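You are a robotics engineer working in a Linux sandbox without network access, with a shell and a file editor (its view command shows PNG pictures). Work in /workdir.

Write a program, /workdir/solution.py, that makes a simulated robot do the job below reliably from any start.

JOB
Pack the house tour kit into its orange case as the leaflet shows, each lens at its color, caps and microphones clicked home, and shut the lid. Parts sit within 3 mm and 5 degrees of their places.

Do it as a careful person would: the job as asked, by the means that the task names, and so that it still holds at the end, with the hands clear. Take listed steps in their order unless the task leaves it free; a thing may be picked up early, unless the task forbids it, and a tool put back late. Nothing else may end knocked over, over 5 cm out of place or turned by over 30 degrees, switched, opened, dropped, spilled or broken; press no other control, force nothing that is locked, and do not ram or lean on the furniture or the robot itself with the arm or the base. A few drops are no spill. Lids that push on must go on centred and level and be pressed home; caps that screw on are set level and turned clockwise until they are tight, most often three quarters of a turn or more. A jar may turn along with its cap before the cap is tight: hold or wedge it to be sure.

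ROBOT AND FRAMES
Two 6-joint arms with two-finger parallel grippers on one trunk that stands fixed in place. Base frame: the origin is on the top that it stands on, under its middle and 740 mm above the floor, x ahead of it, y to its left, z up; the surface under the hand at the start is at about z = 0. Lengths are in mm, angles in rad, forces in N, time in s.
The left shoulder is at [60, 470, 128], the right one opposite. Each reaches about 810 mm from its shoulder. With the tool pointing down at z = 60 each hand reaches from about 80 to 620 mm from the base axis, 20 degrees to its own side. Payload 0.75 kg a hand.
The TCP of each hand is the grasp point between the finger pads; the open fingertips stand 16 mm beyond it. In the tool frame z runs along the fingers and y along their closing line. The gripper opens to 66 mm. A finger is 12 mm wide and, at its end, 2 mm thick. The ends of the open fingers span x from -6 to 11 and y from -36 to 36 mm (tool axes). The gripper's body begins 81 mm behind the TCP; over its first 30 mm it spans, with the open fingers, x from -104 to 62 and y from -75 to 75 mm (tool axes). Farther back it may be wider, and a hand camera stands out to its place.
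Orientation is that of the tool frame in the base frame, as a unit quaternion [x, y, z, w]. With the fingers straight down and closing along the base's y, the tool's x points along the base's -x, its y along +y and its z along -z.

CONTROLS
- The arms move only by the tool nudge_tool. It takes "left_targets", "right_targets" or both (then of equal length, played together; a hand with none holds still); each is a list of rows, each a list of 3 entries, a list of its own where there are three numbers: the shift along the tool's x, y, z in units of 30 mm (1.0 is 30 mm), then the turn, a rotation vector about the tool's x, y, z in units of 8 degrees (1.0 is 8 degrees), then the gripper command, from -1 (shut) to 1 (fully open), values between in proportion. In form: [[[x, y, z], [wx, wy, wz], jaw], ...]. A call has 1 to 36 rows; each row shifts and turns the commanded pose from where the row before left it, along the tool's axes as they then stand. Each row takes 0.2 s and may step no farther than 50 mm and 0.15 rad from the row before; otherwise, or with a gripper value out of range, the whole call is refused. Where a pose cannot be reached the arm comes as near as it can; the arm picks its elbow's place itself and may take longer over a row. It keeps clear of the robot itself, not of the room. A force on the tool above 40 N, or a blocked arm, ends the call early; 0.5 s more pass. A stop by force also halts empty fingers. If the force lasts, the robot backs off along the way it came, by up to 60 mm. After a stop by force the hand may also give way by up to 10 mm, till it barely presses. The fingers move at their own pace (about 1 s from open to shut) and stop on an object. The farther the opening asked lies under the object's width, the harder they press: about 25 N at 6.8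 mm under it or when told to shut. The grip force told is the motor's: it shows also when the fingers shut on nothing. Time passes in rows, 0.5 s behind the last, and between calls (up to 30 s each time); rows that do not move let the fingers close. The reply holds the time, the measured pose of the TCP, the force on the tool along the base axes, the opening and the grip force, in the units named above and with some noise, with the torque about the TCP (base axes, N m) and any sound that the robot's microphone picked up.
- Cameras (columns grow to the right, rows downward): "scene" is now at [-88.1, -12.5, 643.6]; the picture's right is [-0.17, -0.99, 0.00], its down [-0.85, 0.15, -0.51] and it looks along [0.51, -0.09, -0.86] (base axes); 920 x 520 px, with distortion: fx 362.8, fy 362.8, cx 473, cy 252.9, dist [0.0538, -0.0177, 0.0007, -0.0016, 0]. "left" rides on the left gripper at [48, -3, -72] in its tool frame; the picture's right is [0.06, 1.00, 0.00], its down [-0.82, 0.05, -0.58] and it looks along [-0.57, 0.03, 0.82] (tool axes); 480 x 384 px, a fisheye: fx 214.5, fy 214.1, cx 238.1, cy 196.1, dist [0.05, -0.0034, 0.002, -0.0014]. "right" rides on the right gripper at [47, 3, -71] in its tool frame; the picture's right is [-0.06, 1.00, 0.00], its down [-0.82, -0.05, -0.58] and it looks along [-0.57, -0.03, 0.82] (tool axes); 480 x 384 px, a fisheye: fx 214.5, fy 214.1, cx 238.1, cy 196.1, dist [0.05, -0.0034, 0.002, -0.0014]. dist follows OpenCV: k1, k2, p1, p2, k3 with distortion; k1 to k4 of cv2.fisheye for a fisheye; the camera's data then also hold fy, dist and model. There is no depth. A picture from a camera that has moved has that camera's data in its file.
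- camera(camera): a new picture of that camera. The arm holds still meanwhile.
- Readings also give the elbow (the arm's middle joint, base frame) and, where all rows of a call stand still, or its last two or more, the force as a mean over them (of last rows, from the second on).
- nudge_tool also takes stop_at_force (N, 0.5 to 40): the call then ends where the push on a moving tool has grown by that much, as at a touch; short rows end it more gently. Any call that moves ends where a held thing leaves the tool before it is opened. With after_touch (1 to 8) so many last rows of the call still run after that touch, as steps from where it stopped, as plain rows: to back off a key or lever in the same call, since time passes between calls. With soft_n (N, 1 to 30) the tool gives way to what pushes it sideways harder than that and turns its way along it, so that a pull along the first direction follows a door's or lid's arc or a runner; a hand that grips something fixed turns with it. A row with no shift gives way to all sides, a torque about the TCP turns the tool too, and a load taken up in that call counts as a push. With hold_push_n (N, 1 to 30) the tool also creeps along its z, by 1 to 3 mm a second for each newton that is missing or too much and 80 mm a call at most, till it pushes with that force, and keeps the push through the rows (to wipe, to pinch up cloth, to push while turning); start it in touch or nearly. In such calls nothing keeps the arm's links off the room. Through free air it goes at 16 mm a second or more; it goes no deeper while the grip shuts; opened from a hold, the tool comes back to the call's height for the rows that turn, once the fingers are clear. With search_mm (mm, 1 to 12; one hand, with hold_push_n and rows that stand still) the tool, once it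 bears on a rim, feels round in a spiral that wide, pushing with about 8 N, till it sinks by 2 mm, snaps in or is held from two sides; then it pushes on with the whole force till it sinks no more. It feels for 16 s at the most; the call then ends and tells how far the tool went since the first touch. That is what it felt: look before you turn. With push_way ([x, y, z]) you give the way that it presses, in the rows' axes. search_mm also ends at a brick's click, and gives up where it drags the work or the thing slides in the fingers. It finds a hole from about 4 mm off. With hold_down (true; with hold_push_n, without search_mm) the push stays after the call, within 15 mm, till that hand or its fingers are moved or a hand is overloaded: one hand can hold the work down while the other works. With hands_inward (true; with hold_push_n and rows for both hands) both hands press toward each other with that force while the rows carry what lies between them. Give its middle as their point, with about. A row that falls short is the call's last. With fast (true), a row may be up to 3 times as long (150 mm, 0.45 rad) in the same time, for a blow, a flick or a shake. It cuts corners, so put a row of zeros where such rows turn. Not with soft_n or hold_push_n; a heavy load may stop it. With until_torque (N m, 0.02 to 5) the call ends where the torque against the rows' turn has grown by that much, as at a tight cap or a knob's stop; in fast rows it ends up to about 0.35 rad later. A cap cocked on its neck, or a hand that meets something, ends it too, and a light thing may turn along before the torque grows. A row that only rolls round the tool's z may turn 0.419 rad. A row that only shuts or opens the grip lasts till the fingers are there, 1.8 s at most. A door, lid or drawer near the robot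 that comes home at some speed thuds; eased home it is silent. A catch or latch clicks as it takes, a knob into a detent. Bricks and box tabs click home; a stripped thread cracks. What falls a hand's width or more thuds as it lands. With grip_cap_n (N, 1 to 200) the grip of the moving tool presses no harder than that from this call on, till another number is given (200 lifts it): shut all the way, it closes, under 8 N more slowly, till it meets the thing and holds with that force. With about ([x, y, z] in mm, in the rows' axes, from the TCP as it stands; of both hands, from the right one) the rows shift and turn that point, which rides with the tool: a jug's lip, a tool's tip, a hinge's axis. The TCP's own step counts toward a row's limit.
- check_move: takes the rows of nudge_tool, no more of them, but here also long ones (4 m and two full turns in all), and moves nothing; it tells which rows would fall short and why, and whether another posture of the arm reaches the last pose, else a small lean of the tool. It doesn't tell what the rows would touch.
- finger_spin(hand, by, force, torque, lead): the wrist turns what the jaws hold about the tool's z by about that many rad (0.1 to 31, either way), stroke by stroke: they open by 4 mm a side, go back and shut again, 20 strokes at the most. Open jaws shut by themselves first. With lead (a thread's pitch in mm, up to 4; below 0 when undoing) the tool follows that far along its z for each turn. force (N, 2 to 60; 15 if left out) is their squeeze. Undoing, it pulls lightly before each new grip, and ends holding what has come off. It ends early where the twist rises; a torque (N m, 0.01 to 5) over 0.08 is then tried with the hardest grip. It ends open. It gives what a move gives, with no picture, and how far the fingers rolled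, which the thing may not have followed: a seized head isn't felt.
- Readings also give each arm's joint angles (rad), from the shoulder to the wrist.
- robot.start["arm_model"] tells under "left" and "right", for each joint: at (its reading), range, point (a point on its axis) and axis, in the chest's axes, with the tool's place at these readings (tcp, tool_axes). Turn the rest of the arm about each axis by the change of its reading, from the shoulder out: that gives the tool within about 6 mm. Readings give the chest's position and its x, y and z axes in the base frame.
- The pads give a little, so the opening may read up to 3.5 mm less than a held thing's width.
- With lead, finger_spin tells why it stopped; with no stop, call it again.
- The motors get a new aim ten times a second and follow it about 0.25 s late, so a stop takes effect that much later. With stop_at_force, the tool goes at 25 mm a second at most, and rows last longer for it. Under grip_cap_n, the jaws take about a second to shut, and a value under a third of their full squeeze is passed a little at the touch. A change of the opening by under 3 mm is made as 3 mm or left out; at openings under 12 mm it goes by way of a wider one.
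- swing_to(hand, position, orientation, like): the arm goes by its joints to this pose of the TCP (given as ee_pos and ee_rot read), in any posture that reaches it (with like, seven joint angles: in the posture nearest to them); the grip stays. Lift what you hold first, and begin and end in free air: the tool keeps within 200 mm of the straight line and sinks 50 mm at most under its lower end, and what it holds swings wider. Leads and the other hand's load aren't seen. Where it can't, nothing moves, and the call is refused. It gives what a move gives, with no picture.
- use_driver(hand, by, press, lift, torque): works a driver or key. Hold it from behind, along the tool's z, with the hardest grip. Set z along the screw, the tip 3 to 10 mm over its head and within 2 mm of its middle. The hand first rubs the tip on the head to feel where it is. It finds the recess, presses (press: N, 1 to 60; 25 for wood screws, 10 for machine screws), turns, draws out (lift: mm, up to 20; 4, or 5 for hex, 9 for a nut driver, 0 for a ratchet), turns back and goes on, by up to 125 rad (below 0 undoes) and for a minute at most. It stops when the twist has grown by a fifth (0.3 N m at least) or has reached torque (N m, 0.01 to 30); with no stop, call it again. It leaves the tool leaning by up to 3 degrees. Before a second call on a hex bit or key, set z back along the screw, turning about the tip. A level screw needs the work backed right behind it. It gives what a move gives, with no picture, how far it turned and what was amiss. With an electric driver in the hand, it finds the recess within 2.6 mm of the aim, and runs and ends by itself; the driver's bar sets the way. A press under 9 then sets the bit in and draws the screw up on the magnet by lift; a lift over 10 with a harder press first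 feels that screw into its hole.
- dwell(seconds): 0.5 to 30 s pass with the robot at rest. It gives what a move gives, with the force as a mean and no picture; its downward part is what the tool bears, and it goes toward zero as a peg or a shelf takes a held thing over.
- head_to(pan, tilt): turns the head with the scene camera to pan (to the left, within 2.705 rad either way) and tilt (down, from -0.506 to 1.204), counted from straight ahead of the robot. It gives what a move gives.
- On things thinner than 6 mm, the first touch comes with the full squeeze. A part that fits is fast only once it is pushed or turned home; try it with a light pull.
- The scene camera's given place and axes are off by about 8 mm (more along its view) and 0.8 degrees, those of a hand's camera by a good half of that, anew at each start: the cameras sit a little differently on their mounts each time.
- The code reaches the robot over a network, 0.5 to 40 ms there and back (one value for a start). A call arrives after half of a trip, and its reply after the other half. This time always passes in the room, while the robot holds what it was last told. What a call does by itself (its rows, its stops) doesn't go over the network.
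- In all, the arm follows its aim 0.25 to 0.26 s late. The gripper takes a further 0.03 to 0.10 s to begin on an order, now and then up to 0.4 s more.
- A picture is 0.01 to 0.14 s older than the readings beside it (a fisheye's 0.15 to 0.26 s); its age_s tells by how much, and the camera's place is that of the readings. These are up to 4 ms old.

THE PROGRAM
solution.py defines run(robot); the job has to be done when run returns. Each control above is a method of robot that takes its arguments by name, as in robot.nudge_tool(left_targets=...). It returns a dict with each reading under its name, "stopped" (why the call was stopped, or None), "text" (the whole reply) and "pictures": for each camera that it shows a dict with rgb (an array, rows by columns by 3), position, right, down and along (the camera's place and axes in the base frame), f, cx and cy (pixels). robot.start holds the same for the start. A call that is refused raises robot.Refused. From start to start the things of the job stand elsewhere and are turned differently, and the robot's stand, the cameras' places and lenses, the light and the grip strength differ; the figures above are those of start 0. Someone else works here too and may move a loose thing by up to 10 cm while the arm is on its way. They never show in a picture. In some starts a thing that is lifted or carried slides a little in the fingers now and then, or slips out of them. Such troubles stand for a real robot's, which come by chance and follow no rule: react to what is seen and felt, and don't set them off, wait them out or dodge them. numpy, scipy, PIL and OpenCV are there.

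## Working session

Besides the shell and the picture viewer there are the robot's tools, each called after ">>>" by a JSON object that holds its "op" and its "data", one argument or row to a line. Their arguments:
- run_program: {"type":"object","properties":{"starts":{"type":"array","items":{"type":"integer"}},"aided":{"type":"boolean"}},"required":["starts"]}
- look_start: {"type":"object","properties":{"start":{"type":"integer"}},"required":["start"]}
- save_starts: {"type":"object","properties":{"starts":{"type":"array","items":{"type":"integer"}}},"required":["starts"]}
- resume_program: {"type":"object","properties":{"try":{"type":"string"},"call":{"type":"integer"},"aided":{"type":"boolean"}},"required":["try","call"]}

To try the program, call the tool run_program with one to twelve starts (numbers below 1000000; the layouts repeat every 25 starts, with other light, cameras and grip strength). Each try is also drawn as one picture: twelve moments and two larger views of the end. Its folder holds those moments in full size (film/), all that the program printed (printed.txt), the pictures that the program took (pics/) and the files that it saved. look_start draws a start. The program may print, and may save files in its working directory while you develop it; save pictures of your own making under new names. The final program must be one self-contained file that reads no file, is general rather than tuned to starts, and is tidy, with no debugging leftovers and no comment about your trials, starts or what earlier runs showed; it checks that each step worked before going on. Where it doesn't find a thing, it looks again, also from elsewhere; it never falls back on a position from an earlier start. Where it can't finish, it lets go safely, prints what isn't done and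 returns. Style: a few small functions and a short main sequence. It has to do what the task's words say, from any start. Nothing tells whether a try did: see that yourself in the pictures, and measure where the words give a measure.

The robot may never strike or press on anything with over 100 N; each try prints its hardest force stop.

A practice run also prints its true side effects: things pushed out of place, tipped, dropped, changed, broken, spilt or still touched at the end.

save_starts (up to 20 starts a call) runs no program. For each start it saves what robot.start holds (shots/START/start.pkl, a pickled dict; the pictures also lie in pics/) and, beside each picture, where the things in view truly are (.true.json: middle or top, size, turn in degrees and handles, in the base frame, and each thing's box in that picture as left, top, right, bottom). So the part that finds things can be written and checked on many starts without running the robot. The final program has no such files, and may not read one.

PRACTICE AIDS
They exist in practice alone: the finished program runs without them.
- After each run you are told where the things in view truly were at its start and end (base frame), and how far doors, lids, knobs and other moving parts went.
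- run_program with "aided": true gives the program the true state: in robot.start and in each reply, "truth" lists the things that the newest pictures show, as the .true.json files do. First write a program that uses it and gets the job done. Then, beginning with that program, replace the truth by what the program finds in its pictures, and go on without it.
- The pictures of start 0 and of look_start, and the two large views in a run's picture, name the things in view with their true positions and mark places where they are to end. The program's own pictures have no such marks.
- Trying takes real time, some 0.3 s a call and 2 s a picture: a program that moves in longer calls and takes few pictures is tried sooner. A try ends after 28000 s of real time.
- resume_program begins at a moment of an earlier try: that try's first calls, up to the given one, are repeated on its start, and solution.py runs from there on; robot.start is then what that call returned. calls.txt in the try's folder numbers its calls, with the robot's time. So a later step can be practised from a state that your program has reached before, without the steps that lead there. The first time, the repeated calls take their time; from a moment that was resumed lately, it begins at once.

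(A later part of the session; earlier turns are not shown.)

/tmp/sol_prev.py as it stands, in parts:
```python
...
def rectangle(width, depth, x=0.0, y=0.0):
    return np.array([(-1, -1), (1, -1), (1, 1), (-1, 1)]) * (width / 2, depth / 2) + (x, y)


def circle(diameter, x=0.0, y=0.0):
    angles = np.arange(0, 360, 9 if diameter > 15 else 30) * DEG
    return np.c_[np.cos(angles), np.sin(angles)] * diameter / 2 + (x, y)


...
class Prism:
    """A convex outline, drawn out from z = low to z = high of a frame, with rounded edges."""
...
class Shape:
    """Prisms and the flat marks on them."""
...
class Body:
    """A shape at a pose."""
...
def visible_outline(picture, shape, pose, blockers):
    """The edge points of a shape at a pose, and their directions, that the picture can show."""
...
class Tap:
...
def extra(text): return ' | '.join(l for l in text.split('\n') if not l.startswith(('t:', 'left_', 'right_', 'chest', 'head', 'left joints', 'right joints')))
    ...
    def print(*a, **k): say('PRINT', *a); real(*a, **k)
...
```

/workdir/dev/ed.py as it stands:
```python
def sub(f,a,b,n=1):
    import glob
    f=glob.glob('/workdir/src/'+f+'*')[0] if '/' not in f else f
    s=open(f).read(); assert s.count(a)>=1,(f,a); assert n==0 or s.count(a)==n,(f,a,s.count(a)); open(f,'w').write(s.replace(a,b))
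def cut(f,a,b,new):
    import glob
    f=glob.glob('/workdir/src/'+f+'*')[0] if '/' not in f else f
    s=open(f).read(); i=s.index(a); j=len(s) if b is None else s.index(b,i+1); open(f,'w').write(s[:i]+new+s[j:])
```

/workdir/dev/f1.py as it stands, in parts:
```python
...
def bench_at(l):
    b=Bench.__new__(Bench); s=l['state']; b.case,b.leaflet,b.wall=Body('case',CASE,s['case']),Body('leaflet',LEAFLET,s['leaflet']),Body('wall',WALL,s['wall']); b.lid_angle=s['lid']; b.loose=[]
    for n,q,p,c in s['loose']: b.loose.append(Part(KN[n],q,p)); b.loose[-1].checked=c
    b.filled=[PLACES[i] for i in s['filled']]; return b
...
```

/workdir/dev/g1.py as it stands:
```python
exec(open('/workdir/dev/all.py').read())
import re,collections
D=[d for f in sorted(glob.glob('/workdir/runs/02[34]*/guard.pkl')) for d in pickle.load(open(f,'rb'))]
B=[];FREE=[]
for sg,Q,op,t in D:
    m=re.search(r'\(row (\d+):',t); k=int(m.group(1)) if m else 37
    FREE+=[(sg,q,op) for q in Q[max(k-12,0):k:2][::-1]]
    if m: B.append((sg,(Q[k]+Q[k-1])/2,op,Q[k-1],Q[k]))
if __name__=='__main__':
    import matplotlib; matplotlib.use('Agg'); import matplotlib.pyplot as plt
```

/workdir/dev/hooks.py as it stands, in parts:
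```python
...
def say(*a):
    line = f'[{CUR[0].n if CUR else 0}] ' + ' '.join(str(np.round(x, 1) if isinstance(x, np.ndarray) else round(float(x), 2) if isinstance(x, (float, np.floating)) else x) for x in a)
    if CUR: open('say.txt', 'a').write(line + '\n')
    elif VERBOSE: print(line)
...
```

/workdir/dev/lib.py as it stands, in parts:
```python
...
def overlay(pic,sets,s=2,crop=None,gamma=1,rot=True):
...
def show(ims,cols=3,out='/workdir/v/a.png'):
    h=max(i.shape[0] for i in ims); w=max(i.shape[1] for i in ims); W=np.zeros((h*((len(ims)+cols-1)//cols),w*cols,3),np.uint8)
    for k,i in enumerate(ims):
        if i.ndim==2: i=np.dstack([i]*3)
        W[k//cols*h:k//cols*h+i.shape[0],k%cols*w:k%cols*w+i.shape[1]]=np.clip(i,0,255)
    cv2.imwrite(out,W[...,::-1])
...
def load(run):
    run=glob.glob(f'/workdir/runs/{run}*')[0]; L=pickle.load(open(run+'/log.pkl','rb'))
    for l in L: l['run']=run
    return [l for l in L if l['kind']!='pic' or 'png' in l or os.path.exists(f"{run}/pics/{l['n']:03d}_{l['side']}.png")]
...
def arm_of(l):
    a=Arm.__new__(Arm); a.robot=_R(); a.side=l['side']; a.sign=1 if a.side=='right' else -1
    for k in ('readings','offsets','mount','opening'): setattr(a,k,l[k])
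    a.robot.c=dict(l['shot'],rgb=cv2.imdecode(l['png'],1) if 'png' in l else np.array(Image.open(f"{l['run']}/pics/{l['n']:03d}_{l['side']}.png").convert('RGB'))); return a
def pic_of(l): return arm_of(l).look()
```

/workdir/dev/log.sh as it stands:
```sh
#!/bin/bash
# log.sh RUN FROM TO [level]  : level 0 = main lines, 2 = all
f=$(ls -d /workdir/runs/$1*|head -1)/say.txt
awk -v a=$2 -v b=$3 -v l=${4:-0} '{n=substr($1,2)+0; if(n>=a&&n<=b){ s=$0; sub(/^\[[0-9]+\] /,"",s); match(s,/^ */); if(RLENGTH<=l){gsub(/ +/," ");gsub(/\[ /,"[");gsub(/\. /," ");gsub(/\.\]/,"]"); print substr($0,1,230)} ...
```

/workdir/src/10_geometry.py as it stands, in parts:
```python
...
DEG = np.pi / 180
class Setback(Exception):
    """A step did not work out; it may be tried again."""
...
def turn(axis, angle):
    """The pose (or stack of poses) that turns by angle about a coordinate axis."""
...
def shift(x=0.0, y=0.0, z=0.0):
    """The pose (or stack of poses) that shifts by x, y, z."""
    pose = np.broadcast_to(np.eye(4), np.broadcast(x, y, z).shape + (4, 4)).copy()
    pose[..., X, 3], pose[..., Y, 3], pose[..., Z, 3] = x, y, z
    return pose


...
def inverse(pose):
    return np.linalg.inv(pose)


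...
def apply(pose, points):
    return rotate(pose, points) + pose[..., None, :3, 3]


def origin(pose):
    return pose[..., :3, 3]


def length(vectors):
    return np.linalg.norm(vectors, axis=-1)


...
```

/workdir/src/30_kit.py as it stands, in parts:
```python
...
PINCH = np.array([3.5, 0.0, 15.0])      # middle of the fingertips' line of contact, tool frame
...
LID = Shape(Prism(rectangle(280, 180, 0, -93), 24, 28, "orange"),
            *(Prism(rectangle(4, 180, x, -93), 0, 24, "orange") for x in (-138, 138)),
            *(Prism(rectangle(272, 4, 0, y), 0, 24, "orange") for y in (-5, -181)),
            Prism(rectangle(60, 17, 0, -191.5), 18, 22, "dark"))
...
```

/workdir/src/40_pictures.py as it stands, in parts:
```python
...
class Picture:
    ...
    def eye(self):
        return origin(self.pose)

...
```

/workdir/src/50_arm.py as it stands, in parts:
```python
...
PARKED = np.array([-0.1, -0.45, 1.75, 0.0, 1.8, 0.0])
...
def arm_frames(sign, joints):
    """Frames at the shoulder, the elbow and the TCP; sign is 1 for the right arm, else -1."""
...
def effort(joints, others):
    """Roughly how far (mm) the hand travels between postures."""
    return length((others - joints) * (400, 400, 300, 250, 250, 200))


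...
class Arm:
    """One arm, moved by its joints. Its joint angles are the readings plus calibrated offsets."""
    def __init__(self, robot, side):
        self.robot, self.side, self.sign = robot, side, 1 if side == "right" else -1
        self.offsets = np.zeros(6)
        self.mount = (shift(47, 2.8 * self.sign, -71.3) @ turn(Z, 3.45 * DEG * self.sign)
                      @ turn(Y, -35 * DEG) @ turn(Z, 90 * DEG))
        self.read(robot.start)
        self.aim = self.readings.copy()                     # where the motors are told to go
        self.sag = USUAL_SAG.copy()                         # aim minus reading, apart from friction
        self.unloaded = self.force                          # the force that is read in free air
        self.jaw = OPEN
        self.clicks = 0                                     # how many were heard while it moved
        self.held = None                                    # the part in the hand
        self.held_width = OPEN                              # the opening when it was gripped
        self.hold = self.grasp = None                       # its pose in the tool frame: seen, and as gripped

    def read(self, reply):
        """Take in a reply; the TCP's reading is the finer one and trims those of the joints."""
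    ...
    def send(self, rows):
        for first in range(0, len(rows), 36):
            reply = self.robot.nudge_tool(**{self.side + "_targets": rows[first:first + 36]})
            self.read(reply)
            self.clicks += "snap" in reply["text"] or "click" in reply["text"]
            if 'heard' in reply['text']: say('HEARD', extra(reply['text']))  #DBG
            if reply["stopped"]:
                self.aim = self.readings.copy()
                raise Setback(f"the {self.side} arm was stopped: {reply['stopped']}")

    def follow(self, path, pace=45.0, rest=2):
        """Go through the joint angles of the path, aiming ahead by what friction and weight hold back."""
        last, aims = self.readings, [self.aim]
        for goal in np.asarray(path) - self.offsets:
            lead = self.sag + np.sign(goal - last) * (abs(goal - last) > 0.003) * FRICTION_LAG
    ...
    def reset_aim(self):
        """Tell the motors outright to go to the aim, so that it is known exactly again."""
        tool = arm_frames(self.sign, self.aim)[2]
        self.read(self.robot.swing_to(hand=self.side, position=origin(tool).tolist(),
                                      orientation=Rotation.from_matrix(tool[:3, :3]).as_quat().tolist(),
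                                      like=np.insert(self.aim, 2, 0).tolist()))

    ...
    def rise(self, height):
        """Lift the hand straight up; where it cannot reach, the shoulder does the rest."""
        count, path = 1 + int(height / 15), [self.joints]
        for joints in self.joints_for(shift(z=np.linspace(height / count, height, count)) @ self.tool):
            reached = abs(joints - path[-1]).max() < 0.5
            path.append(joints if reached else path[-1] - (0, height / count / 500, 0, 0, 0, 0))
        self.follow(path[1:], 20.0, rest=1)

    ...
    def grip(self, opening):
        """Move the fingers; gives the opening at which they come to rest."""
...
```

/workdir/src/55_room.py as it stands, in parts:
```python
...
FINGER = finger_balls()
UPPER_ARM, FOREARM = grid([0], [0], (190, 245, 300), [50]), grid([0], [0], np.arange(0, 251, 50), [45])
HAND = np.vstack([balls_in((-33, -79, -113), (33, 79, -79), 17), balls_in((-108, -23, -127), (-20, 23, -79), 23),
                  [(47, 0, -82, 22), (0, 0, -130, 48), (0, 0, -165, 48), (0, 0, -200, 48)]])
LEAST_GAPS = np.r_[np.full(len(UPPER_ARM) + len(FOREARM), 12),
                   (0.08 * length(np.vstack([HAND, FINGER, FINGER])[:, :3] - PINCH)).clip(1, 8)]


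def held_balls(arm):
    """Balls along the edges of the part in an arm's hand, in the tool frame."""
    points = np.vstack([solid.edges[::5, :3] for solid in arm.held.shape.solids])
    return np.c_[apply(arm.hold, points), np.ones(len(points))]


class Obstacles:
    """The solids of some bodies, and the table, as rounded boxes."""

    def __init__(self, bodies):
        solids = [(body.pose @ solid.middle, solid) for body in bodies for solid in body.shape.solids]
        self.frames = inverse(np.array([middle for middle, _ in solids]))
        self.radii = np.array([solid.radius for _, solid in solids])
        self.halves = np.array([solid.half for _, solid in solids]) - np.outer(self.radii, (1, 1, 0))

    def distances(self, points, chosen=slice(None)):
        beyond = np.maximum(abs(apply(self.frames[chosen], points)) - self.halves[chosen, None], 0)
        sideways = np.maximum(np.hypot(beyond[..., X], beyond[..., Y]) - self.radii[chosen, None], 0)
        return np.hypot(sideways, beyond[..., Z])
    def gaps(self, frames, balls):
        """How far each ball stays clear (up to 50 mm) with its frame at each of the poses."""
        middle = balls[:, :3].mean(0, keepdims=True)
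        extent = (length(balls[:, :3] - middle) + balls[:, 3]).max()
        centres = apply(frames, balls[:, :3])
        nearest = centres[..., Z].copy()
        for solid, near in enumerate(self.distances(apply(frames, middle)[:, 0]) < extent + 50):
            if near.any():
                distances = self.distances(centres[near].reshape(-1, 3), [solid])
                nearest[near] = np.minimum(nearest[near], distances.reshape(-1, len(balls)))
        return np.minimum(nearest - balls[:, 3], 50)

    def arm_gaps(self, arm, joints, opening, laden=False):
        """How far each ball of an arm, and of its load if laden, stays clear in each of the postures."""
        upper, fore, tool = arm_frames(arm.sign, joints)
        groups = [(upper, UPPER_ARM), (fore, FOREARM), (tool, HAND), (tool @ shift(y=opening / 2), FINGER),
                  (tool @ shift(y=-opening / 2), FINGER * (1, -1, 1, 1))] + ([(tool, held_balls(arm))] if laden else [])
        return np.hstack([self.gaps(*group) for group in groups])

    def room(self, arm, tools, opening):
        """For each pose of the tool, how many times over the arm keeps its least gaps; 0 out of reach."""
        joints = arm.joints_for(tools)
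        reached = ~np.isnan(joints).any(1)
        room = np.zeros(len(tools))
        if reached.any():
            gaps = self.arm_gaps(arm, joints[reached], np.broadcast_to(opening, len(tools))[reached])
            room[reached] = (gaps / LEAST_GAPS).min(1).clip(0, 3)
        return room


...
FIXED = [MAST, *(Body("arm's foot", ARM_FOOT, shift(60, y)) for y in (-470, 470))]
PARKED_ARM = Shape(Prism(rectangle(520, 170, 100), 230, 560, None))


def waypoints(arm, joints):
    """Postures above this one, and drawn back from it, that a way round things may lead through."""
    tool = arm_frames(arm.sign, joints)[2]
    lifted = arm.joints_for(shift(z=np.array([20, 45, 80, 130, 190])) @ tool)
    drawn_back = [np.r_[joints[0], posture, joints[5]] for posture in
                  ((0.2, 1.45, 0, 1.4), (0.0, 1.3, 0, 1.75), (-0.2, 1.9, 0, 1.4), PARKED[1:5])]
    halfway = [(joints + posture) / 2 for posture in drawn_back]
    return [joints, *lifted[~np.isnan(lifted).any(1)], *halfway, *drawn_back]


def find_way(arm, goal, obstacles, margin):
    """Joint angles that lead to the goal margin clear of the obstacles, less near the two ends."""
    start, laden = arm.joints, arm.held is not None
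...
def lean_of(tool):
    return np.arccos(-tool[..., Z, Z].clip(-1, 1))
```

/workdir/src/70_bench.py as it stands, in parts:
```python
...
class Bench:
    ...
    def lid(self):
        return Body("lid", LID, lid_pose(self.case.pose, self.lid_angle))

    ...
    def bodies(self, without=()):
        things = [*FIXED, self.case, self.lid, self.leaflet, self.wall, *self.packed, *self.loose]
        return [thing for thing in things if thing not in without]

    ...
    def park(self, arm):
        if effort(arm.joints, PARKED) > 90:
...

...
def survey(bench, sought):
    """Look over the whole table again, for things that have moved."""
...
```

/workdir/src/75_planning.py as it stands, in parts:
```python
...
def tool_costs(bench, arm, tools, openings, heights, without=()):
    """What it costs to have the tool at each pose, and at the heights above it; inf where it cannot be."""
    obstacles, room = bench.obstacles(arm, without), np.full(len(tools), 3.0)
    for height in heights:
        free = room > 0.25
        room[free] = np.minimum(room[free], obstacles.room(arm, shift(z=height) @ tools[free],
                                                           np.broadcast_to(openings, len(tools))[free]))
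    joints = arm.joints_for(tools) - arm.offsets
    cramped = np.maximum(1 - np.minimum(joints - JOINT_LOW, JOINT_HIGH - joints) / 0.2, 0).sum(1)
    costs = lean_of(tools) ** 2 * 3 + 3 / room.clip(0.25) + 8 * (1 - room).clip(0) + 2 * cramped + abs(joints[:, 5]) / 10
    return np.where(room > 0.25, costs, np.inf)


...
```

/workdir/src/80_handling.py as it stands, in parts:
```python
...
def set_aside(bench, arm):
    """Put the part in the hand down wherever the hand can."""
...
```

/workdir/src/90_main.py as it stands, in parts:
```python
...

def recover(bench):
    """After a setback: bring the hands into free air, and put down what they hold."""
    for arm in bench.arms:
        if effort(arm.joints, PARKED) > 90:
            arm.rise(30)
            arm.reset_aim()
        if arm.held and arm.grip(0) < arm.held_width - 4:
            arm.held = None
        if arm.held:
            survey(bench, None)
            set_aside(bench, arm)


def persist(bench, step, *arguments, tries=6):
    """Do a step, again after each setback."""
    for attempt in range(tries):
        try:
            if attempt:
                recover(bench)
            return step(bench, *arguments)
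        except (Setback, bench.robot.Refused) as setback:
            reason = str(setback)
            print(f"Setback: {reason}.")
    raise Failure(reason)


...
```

```bash
cd /workdir && cat > /tmp/e.py <<'EOF'
exec(open('/workdir/dev/ed.py').read())
sub('55_','''(0.08 * length(np.vstack([HAND, FINGER, FINGER])[:, :3] - PINCH)).clip(1, 8)]
''','''(0.08 * length(np.vstack([HAND, FINGER, FINGER])[:, :3] - PINCH)).clip(1, 8), 24]


def hand_balls(tool, opening):
    """The frames and the balls of the hand and of its two fingers."""
    return [(tool, HAND), (tool @ shift(y=opening / 2), FINGER), (tool @ shift(y=-opening / 2), FINGER * (1, -1, 1, 1))]
''')
sub('55_','''    """The solids of some bodies, and the table, as rounded boxes."""

    def __init__(self, bodies):
''','''    """The solids of some bodies as rounded boxes, and the table at its height."""

    def __init__(self, bodies, table=0.0):
        self.table = table
''')
sub('55_','nearest = centres[..., Z].copy()','nearest = centres[..., Z] - self.table')
cut('55_','        groups = [(upper, UPPER_ARM)','    def room','''        groups = [(upper, UPPER_ARM), (fore, FOREARM), *hand_balls(tool, opening)] + ([(tool, held_balls(arm))] if laden else [])
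        return np.column_stack([*(self.gaps(*group) for group in groups), 3 * guard_gaps(arm, joints, opening)])

''')
sub('55_','''PARKED_ARM = Shape(Prism(rectangle(520, 170, 100), 230, 560, None))
''','''PARKED_ARM = Shape(Prism(rectangle(520, 170, 100), 230, 560, None))
# The zones round the robot's own body that its controller keeps the hand out of, going by the readings.
BODY_GUARD = Obstacles([Body("guard", Shape(
    *(Prism(circle(224, 64, y), -50, 86, None) for y in (-470, 470)),
    *(Prism(circle(138, 60, y), -50, 105, None) for y in (-470, 470)), Prism(circle(112), -50, 52, None),
    Prism(circle(78, -2), 0, 500, None, frame=shift(z=60) @ turn(Y, -17 * DEG))), np.eye(4))], -np.inf)
UPPER_ARM_GUARD = Obstacles([Body("guard", Shape(Prism(rectangle(74, 102, -3), -20, 330, None)), np.eye(4))], -np.inf)


def guard_gaps(arm, joints, opening):
    """How far the hand stays clear of the controller's zones in each of the postures."""
    upper, _, tool = arm_frames(arm.sign, joints - arm.offsets)
    return np.min([zones.gaps(*group).min(1) for zones, hand in ((BODY_GUARD, tool), (UPPER_ARM_GUARD, inverse(upper) @ tool))
                   for group in hand_balls(hand, opening)], 0)
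''')
sub('50_','''                raise Setback(f"the {self.side} arm was stopped: {reply['stopped']}")
''','''                raise Setback(f"the {self.side} arm was stopped: {reply['stopped']}")
            if "out of reach" in reply["text"]:
                self.aim = self.readings + self.sag
                say('REACH', extra(reply['text']), self.readings * 57.3)  #DBG
                raise Setback(f"the {self.side} arm fell short")
''')
sub('50_','''        self.clicks = 0  ''','''        self.shunned = []                                   # postures in which something went wrong
        self.clicks = 0  ''')
sub('75_','''    return np.where(room > 0.25, costs, np.inf)''','''    costs += sum(3 * (effort(joints + arm.offsets, posture) < 90) for posture in arm.shunned)
    return np.where(room > 0.25, costs, np.inf)''')
cut('90_','def recover','def persist','''def recover(bench):
    """After a setback: park the arms, and put down what the hands hold."""
    for arm in bench.arms:
        if effort(arm.joints, PARKED) > 90:
            arm.shunned.append(arm.joints)
            with contextlib.suppress(Setback):
                arm.rise(30)
            bench.park(arm)
            arm.reset_aim()
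        if arm.held and arm.grip(0) < arm.held_width - 4:
            arm.held = None
        if arm.held:
            survey(bench, None)
            set_aside(bench, arm)


''')
EOF
python3 /tmp/e.py; cat > /tmp/t.py <<'EOF'
__name__='x'
exec(open('/workdir/dev/g1.py').read())
a=Arm.__new__(Arm); a.offsets=np.zeros(6)
for sg in (1,-1):
    a.sign=sg; Q=np.array([b[1] for b in B if b[0]==sg and -.85<b[1][0]<1.31]); print(np.percentile(guard_gaps(a,Q,66),(0,5,25,50,75,95,99,100)))
print(guard_gaps(a,PARKED[None],66))
a.sign=1
print(guard_gaps(a,np.array([[ 0.47,-0.45,2.76,1.27,0.56,1.34],[0.47,-0.5,2.77,1.12,0.57,1.52],[-0.16,-0.21,2.55,0.27,1.25,0.38],[0.79,-0.23,2.49,-0.34,1.38,1.82],[-0.45,-0.12,2.64,0.75,1.21,-2.61],[0.52,-0.6,2.82,0.57,0.73,1.74]]),36))
EOF
python3 /tmp/t.py; n=$(grep "MOVE camera" runs/022_start104/say.txt | head -1 | sed 's/\[\([0-9]*\)\].*/\1/'); dev/log.sh 022_start104 $n $((n+32)) 3
```

```text
[-22.74 -10.76  -5.    -2.31  -1.     2.05   5.4   11.8 ]
[-19.73 -10.73  -5.34  -2.51  -0.72   2.15   5.17  10.82]
[50.]
[15.01  3.78 -5.57  3.17  1.15 -6.42]
[72] stock 12 [('camera', 0.86, 'E -0 -1 0 y1')]
[72] inspected camera 0.89 E -0 -1 0 y1
[72] MOVE camera right 26.0 via 30 172.0
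[75] examine 0.92 0.67 1.8 E 1 -1 1 y-1
[76] home [1.6 0.1 0.3]
[77] home [0.8 0.1 -0.2]
[78] sink 4.5 [0.3 1 -0.7] 3.8 
[79] sink 9.0 [1.2 2.8 -0.7] 8.8 
[79] grip 26.0 0 [-14.5 -2.9 19.6 0.8 -0.6 -0.5]
[81] PRINT Setback: the grip missed the camera.
[85] stock 12 [('camera', 0.82, 'E -0 -0 0 y1')]
[85] inspected camera 0.82 E -0 1 0 y1
[85] MOVE camera right 26.0 via 30 196.8
[88] examine 0.93 0.73 2.1 E 1 -0 1 y-0
[89] home [0.2 -0 0.6]
[90] sink 4.5 [-0.1 0.7 -1.3] 1.7 
[91] sink 9.0 [0.7 1.7 -1.7] 7.9 
[91] grip 26.0 0 [-13.4 -1.7 20 0.7 -0.4 -0.3]
[93] PRINT Setback: the grip missed the camera.
[97] stock 12 [('camera', 0.82, 'E -0 0 0 y1')]
[97] inspected camera 0.82 E -1 -0 0 y-1
[97] MOVE camera right 26.0 via 30 218.2
[100] examine 0.93 0.83 2.4 E 0 -1 1 y-1
[101] home [0.8 0 1.1]
[102] sink 4.5 [0.4 1.3 -2.1] 6.2 
[103] sink 9.0 [1.1 2.6 -2 ] 8.6 
[103] grip 26.0 0 [-14.3 -2.9 19.7 0.6 -0.8 -0.3]
```

```bash
cd /workdir && cat > dev/k1.py <<'EOF'
__name__='x'
exec(open('/workdir/dev/f1.py').read())
# gaps of the model at a call:  k1.py RUN call side
L=load(sys.argv[1]); n=int(sys.argv[2]); side=sys.argv[3]
l=[l for l in L if l['kind']=='pic' and l['n']<=n and l['side']==side][-1]; b=bench_at(l); a=arm_of(l); q=[x for x in L if x['kind']=='aim' and x['n']<=n and x['side']==side][-1]['q']; a.readings=q
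a.opening=[x for x in L if x['kind']=='call' and x['n']<=n and side+'_grip_width' in x['reply']][-1]['reply'][side+'_grip_width']
u,f,t=arm_frames(a.sign,a.joints); print('q',a.joints,'tcp',origin(t),'lean',lean_of(t)/DEG,'open',a.opening)
print('tool axes in case',(inverse(b.case.pose)@t)[:3].round(2))
for body in b.bodies():
    o=Obstacles([body],-np.inf)
    for name,(fr,Bl) in zip('upper fore hand f1 f2'.split(),[(u,UPPER_ARM),(f,FOREARM),*hand_balls(t,a.opening)]):
        g=o.gaps(fr[None],Bl)[0]
        if g.min()<25: 
            c=apply(fr,Bl[g.argmin()][None,:3]); print(body.name,name,round(g.min(),1),Bl[g.argmin()],'in body',apply(inverse(body.pose),c)[0])
p=pic_of(l); show([overlay(p,[visible_outline(p,LID,b.lid.pose,[])[0]],s=2)],1)
EOF
python3 dev/k1.py 022_start104 79 right; ls runs/022_start104/film | head -20
```

```text
q [0.63 0.44 1.67 0.64 0.91 1.58] tcp [ 391.46 -113.18   46.11] lean 30.618933523898246 open 38.5
tool axes in case [[ -0.86  -0.08  -0.51 170.86]
 [ -0.07   1.    -0.04 157.45]
 [  0.51   0.    -0.86  44.53]]
lid hand 11.2 [ 47.   0. -82.  22.] in body [ 172.32 -116.23   35.67]
lid f2 20.5 [ 8.4  -2.28 12.5   2.  ] in body [159.04 -12.84  39.93]
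camera f1 9.5 [-1.17  1.47 15.5   1.4 ] in body [ 2.83 23.87 32.31]
camera f2 1.1 [-2.36 -3.36  8.5   2.8 ] in body [  5.4  -19.66  37.44]
00_0s.png
01_37s.png
02_80s.png
03_134s.png
04_187s.png
05_258s.png
06_357s.png
07_494s.png
08_674s.png
09_793s.png
10_929s.png
11_1038s.png
```

View /workdir/v/a.png

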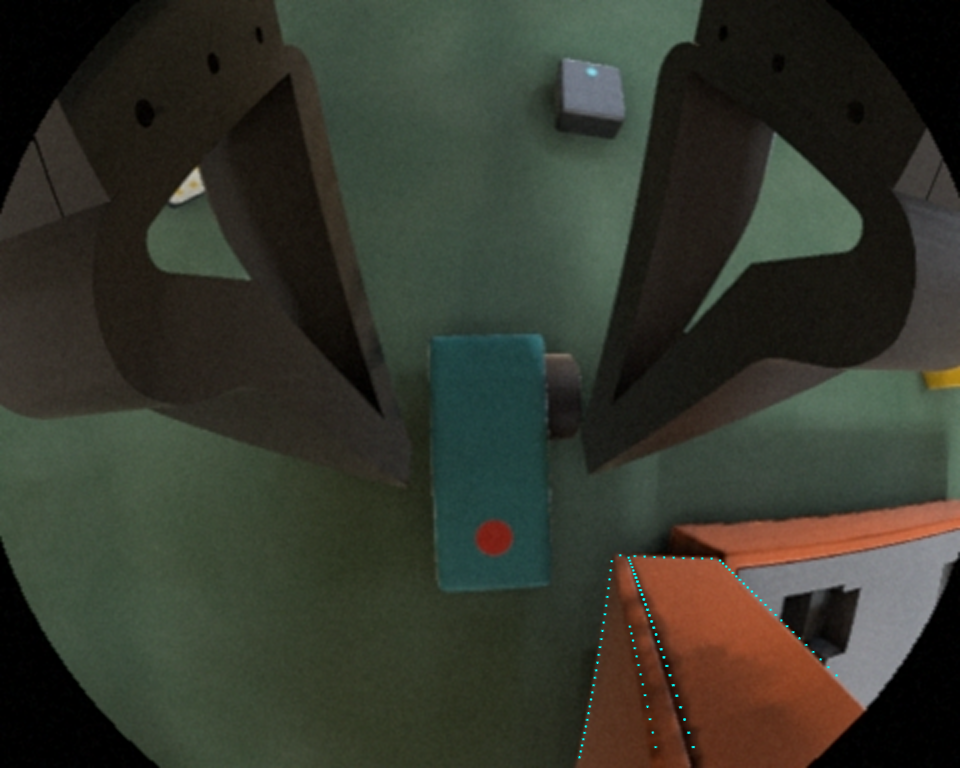

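```bash
cd /workdir && cat > dev/seg.sh <<'EOF'
#!/bin/bash
# seg.sh RUN pattern nth before after level
n=$(grep "$2" /workdir/runs/$1*/say.txt | sed -n "${3:-1}p" | sed 's/^[^[]*\[\([0-9]*\)\].*/\1/'); /workdir/dev/log.sh $1 $((n-${4:-30})) $((n+${5:-0})) ${6:-0}
EOF
chmod +x dev/seg.sh; dev/seg.sh 022_start103 "does not go home" 1 42 14 3 | grep -v home; echo; dev/seg.sh 022_start107 "does not go home" 1 48 0 3 | grep -v " home"
```

```text
[117] hold [82 70 72 63] [-0.4 0.3 0.2 -0.1 0 0.1]
[119] hold [79 65 69 60] [-0.8 0.3 0.3 -0 0.2 0.1]
[119] case 0 0.9 [-0.6 -1.8 0.3]
[119] case 9 0.9 [-0.6 -1.7 0.3]
[121] hold [80 65 69 60] [-0.5 0.4 0.1 0.1 0.3 -0.1]
[121] case 0 0.91 [0.2 -0.2 0 ]
[121] case 9 0.91 [0.2 -0.2 0 ]
[123] OFFER (0, 0) [-0.3 -0.1 2.2 -0.1 0.1 0.3] T -0.9 0.6 z29.0 yaw 0 tilt 0
[124] sink 2.5 [0.6 -0.1 0.3] 1.0 
[125] sink 5.0 [0.4 0 0.3] -0.4 
[126] sink 7.5 [1.5 0.6 -0.8] 0.5 
[127] sink 10.0 [1.3 0.6 -3.6] 4.4 
[128] sink 12.5 [1.2 0.2 -3.7] 5.1 
[129] sink 15.0 [-0.1 -0.2 -12.1] 0.9 
[130] hold [68 58 60 51] [-0.4 0.3 -0.1 0.1 0.3 -0.1]
[130] case 0 0.94 [-0.2 0.1 -3.3]
[130] case 9 0.94 [-0.2 0.1 -3.3]
[130] IN [0.1 -0.1 -6.3 0.1 -0.2 -0 ] T -0.9 0.6 z16.0 yaw 0 tilt 1
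[131] sink 3.5 [-0.2 0.2 -4.4] 0.9 
[132] sink 7.0 [-0.1 0.6 -4.4] 0.5 
[133] sink 10.5 [0.1 0.8 -6.1] 1.5 
[134] sink 14.0 [0.1 0.6 -7.5] 0.0 
[135] sink 17.5 [0.5 0.7 -11.2] 3.1 
[136] sink 21.0 [0.5 0.7 -12.6] 3.3 
[137] sink 24.5 [0.6 0.3 -16.3] 5.0 
[138] sink 27.9 [0.7 0.2 -16.4] 8.5 
[139] sink 31.3 [0.7 0.3 -16.5] 8.2 
[140] sink 34.5 [0.6 0.4 -16.4] 7.8 
[140] BOTTOM 3.3 False T 0.1 0.7 z0.0 yaw 0 tilt 1
[143] SITS 0.73 [-0.1 -0.4 4.1] T 0.1 0.7 z0.0 yaw 0 tilt 0
[145] case 0 0.6 [1.1 1.9 -3.7]
[145] case 9 0.82 [2.9 2.2 0.6]
[148] sink 3.5 [-0.2 -0.5 -5.9] 0.1 
[149] sink 7.0 [-0.3 0.1 -7.9] -0.2 
[150] sink 10.5 [-1 -0.8 -12.1] 0.4 
[151] sink 14.0 [-0.9 -0.6 -14.3] 0.1 
[152] sink 17.5 [-0.4 0.1 -14.4] 0.2 
[153] sink 21.0 [-0.7 -0.1 -19.3] -0.3 
[154] sink 24.5 [0.2 0 -17.1] -0.7 
[155] sink 28.0 [0.7 0 -17.3] 0.0 
[156] sink 31.5 [0.7 0.2 -19.6] 0.7 
[157] sink 35.0 [0.8 0.3 -22.1] 2.8 
[158] sink 38.5 [1.3 1 -22.4] 6.8 
[158] PRESSED 4.6 False
[163] case 0 0.96 [-2.6 -1.8 2.8]
[163] case 9 0.96 [-2.6 -1.8 2.8]
[167] sink 3.5 [-0.3 -0.1 -2.6] -1.6 
[168] sink 7.0 [-0.3 0.2 -7.7] -0.4 
[169] sink 10.5 [-0.9 -0.3 -14.7] -0.6 
[170] sink 14.0 [-1 -0.2 -18.2] -1.0 
[171] sink 17.5 [-1.1 -0.1 -20.7] -0.5 
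[172] sink 21.0 [0.2 -0.3 -20.1] -0.8 
[173] sink 24.5 [0.1 -0.2 -22.9] 0.1 

[112] examine 0.85 0.8 1.0 E -1 -0 0 y-1
[114] sink 4.5 [0.1 0.4 -4 ] -0.7 
[115] sink 9.0 [0.9 0.3 -9.6] 0.6 
[116] sink 13.5 [1.1 1 -13.3] -0.1 
[117] sink 17.4 [0.3 0.6 -17.6] 0.5 
[119] grip 22.0 21.2 [0.5 -0.7 -0.4 -0.3 -0.1 -0.1]
[121] hold [77 70 72 66] [-0.4 -0.2 -0.1 0.2 0.1 -0.4]
[123] hold [79 64 64 70] [0.1 -0.2 0.2 0 0.2 -0.4]
[123] case 0 0.91 [-0.8 -0.8 0.9]
[123] case 9 0.92 [-0.8 -0.8 0.9]
[125] slipped [69 62 64 74] [-1.4 0.2 2.6 0 -6 -0.3]
[125] case 0 0.9 [-0 0.3 -0.2]
[125] case 9 0.9 [-0 0.3 -0.2]
[131] OFFER (0, 0) [-0.2 -0.6 4.2 -0.1 0.2 -0.1] T 2.1 -0.4 z31.0 yaw 0 tilt 6
[132] sink 2.5 [0.2 -0.3 -2.5] 0.2 
[133] sink 5.0 [0.6 0.3 -4.1] -0.4 
[134] sink 7.5 [0.5 -0.1 -7.4] 0.3 
[135] sink 10.0 [0.3 0.3 -10.1] 0.0 
[136] sink 11.2 [0.7 0.3 -11.2] 0.2 
[137] hold [95 82 84 75] [-0.1 -0.1 0.1 -0 -0.1 0.1]
[137] case 0 0.9 [0.3 -0.1 0.3]
[137] case 9 0.9 [0.3 -0.1 0.3]
[137] IN [-0.8 -0.2 -7.4 -0 0.1 -0.1] T 2.2 0.6 z20.0 yaw 0 tilt 6
[138] sink 3.5 [-0.1 -0.3 0.1] 3.6 
[139] sink 7.0 [0.2 0.3 0.2] 5.2 
[140] sink 10.5 [0.2 0.3 0.2] 7.8 
[141] sink 14.0 [0.2 0.6 -0.2] 8.2 
[142] sink 17.5 [0.1 0.8 -0.4] 10.1 
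[142] BOTTOM 18.2 False T 1.2 0.6 z19.0 yaw 0 tilt 6
[145] SITS 0.51 [-0 -0 1.8] T 1.2 0.6 z-1.0 yaw -1 tilt 27
[147] case 0 0.92 [-0.1 1.2 0.6]
[147] case 9 0.92 [-0.1 1.2 0.6]
[152] sink 3.5 [0.3 0.1 -3.3] 0.1 
[153] sink 7.0 [0.2 0.5 -5.2] -0.6 
[154] sink 10.5 [0.7 1.2 -7.4] 1.5 
[155] sink 14.0 [-0.1 2.8 -8.2] 3.8 
[156] sink 17.5 [-2.5 5.7 -10 ] 4.8 
[157] sink 21.0 [-1.5 7.2 -10.9] 6.6 
[158] sink 24.5 [-2.3 8.7 -12 ] 6.9 
[159] sink 28.0 [-2.6 10.8 -13.2] 8.2 
[159] PRESSED 11.9 False
```

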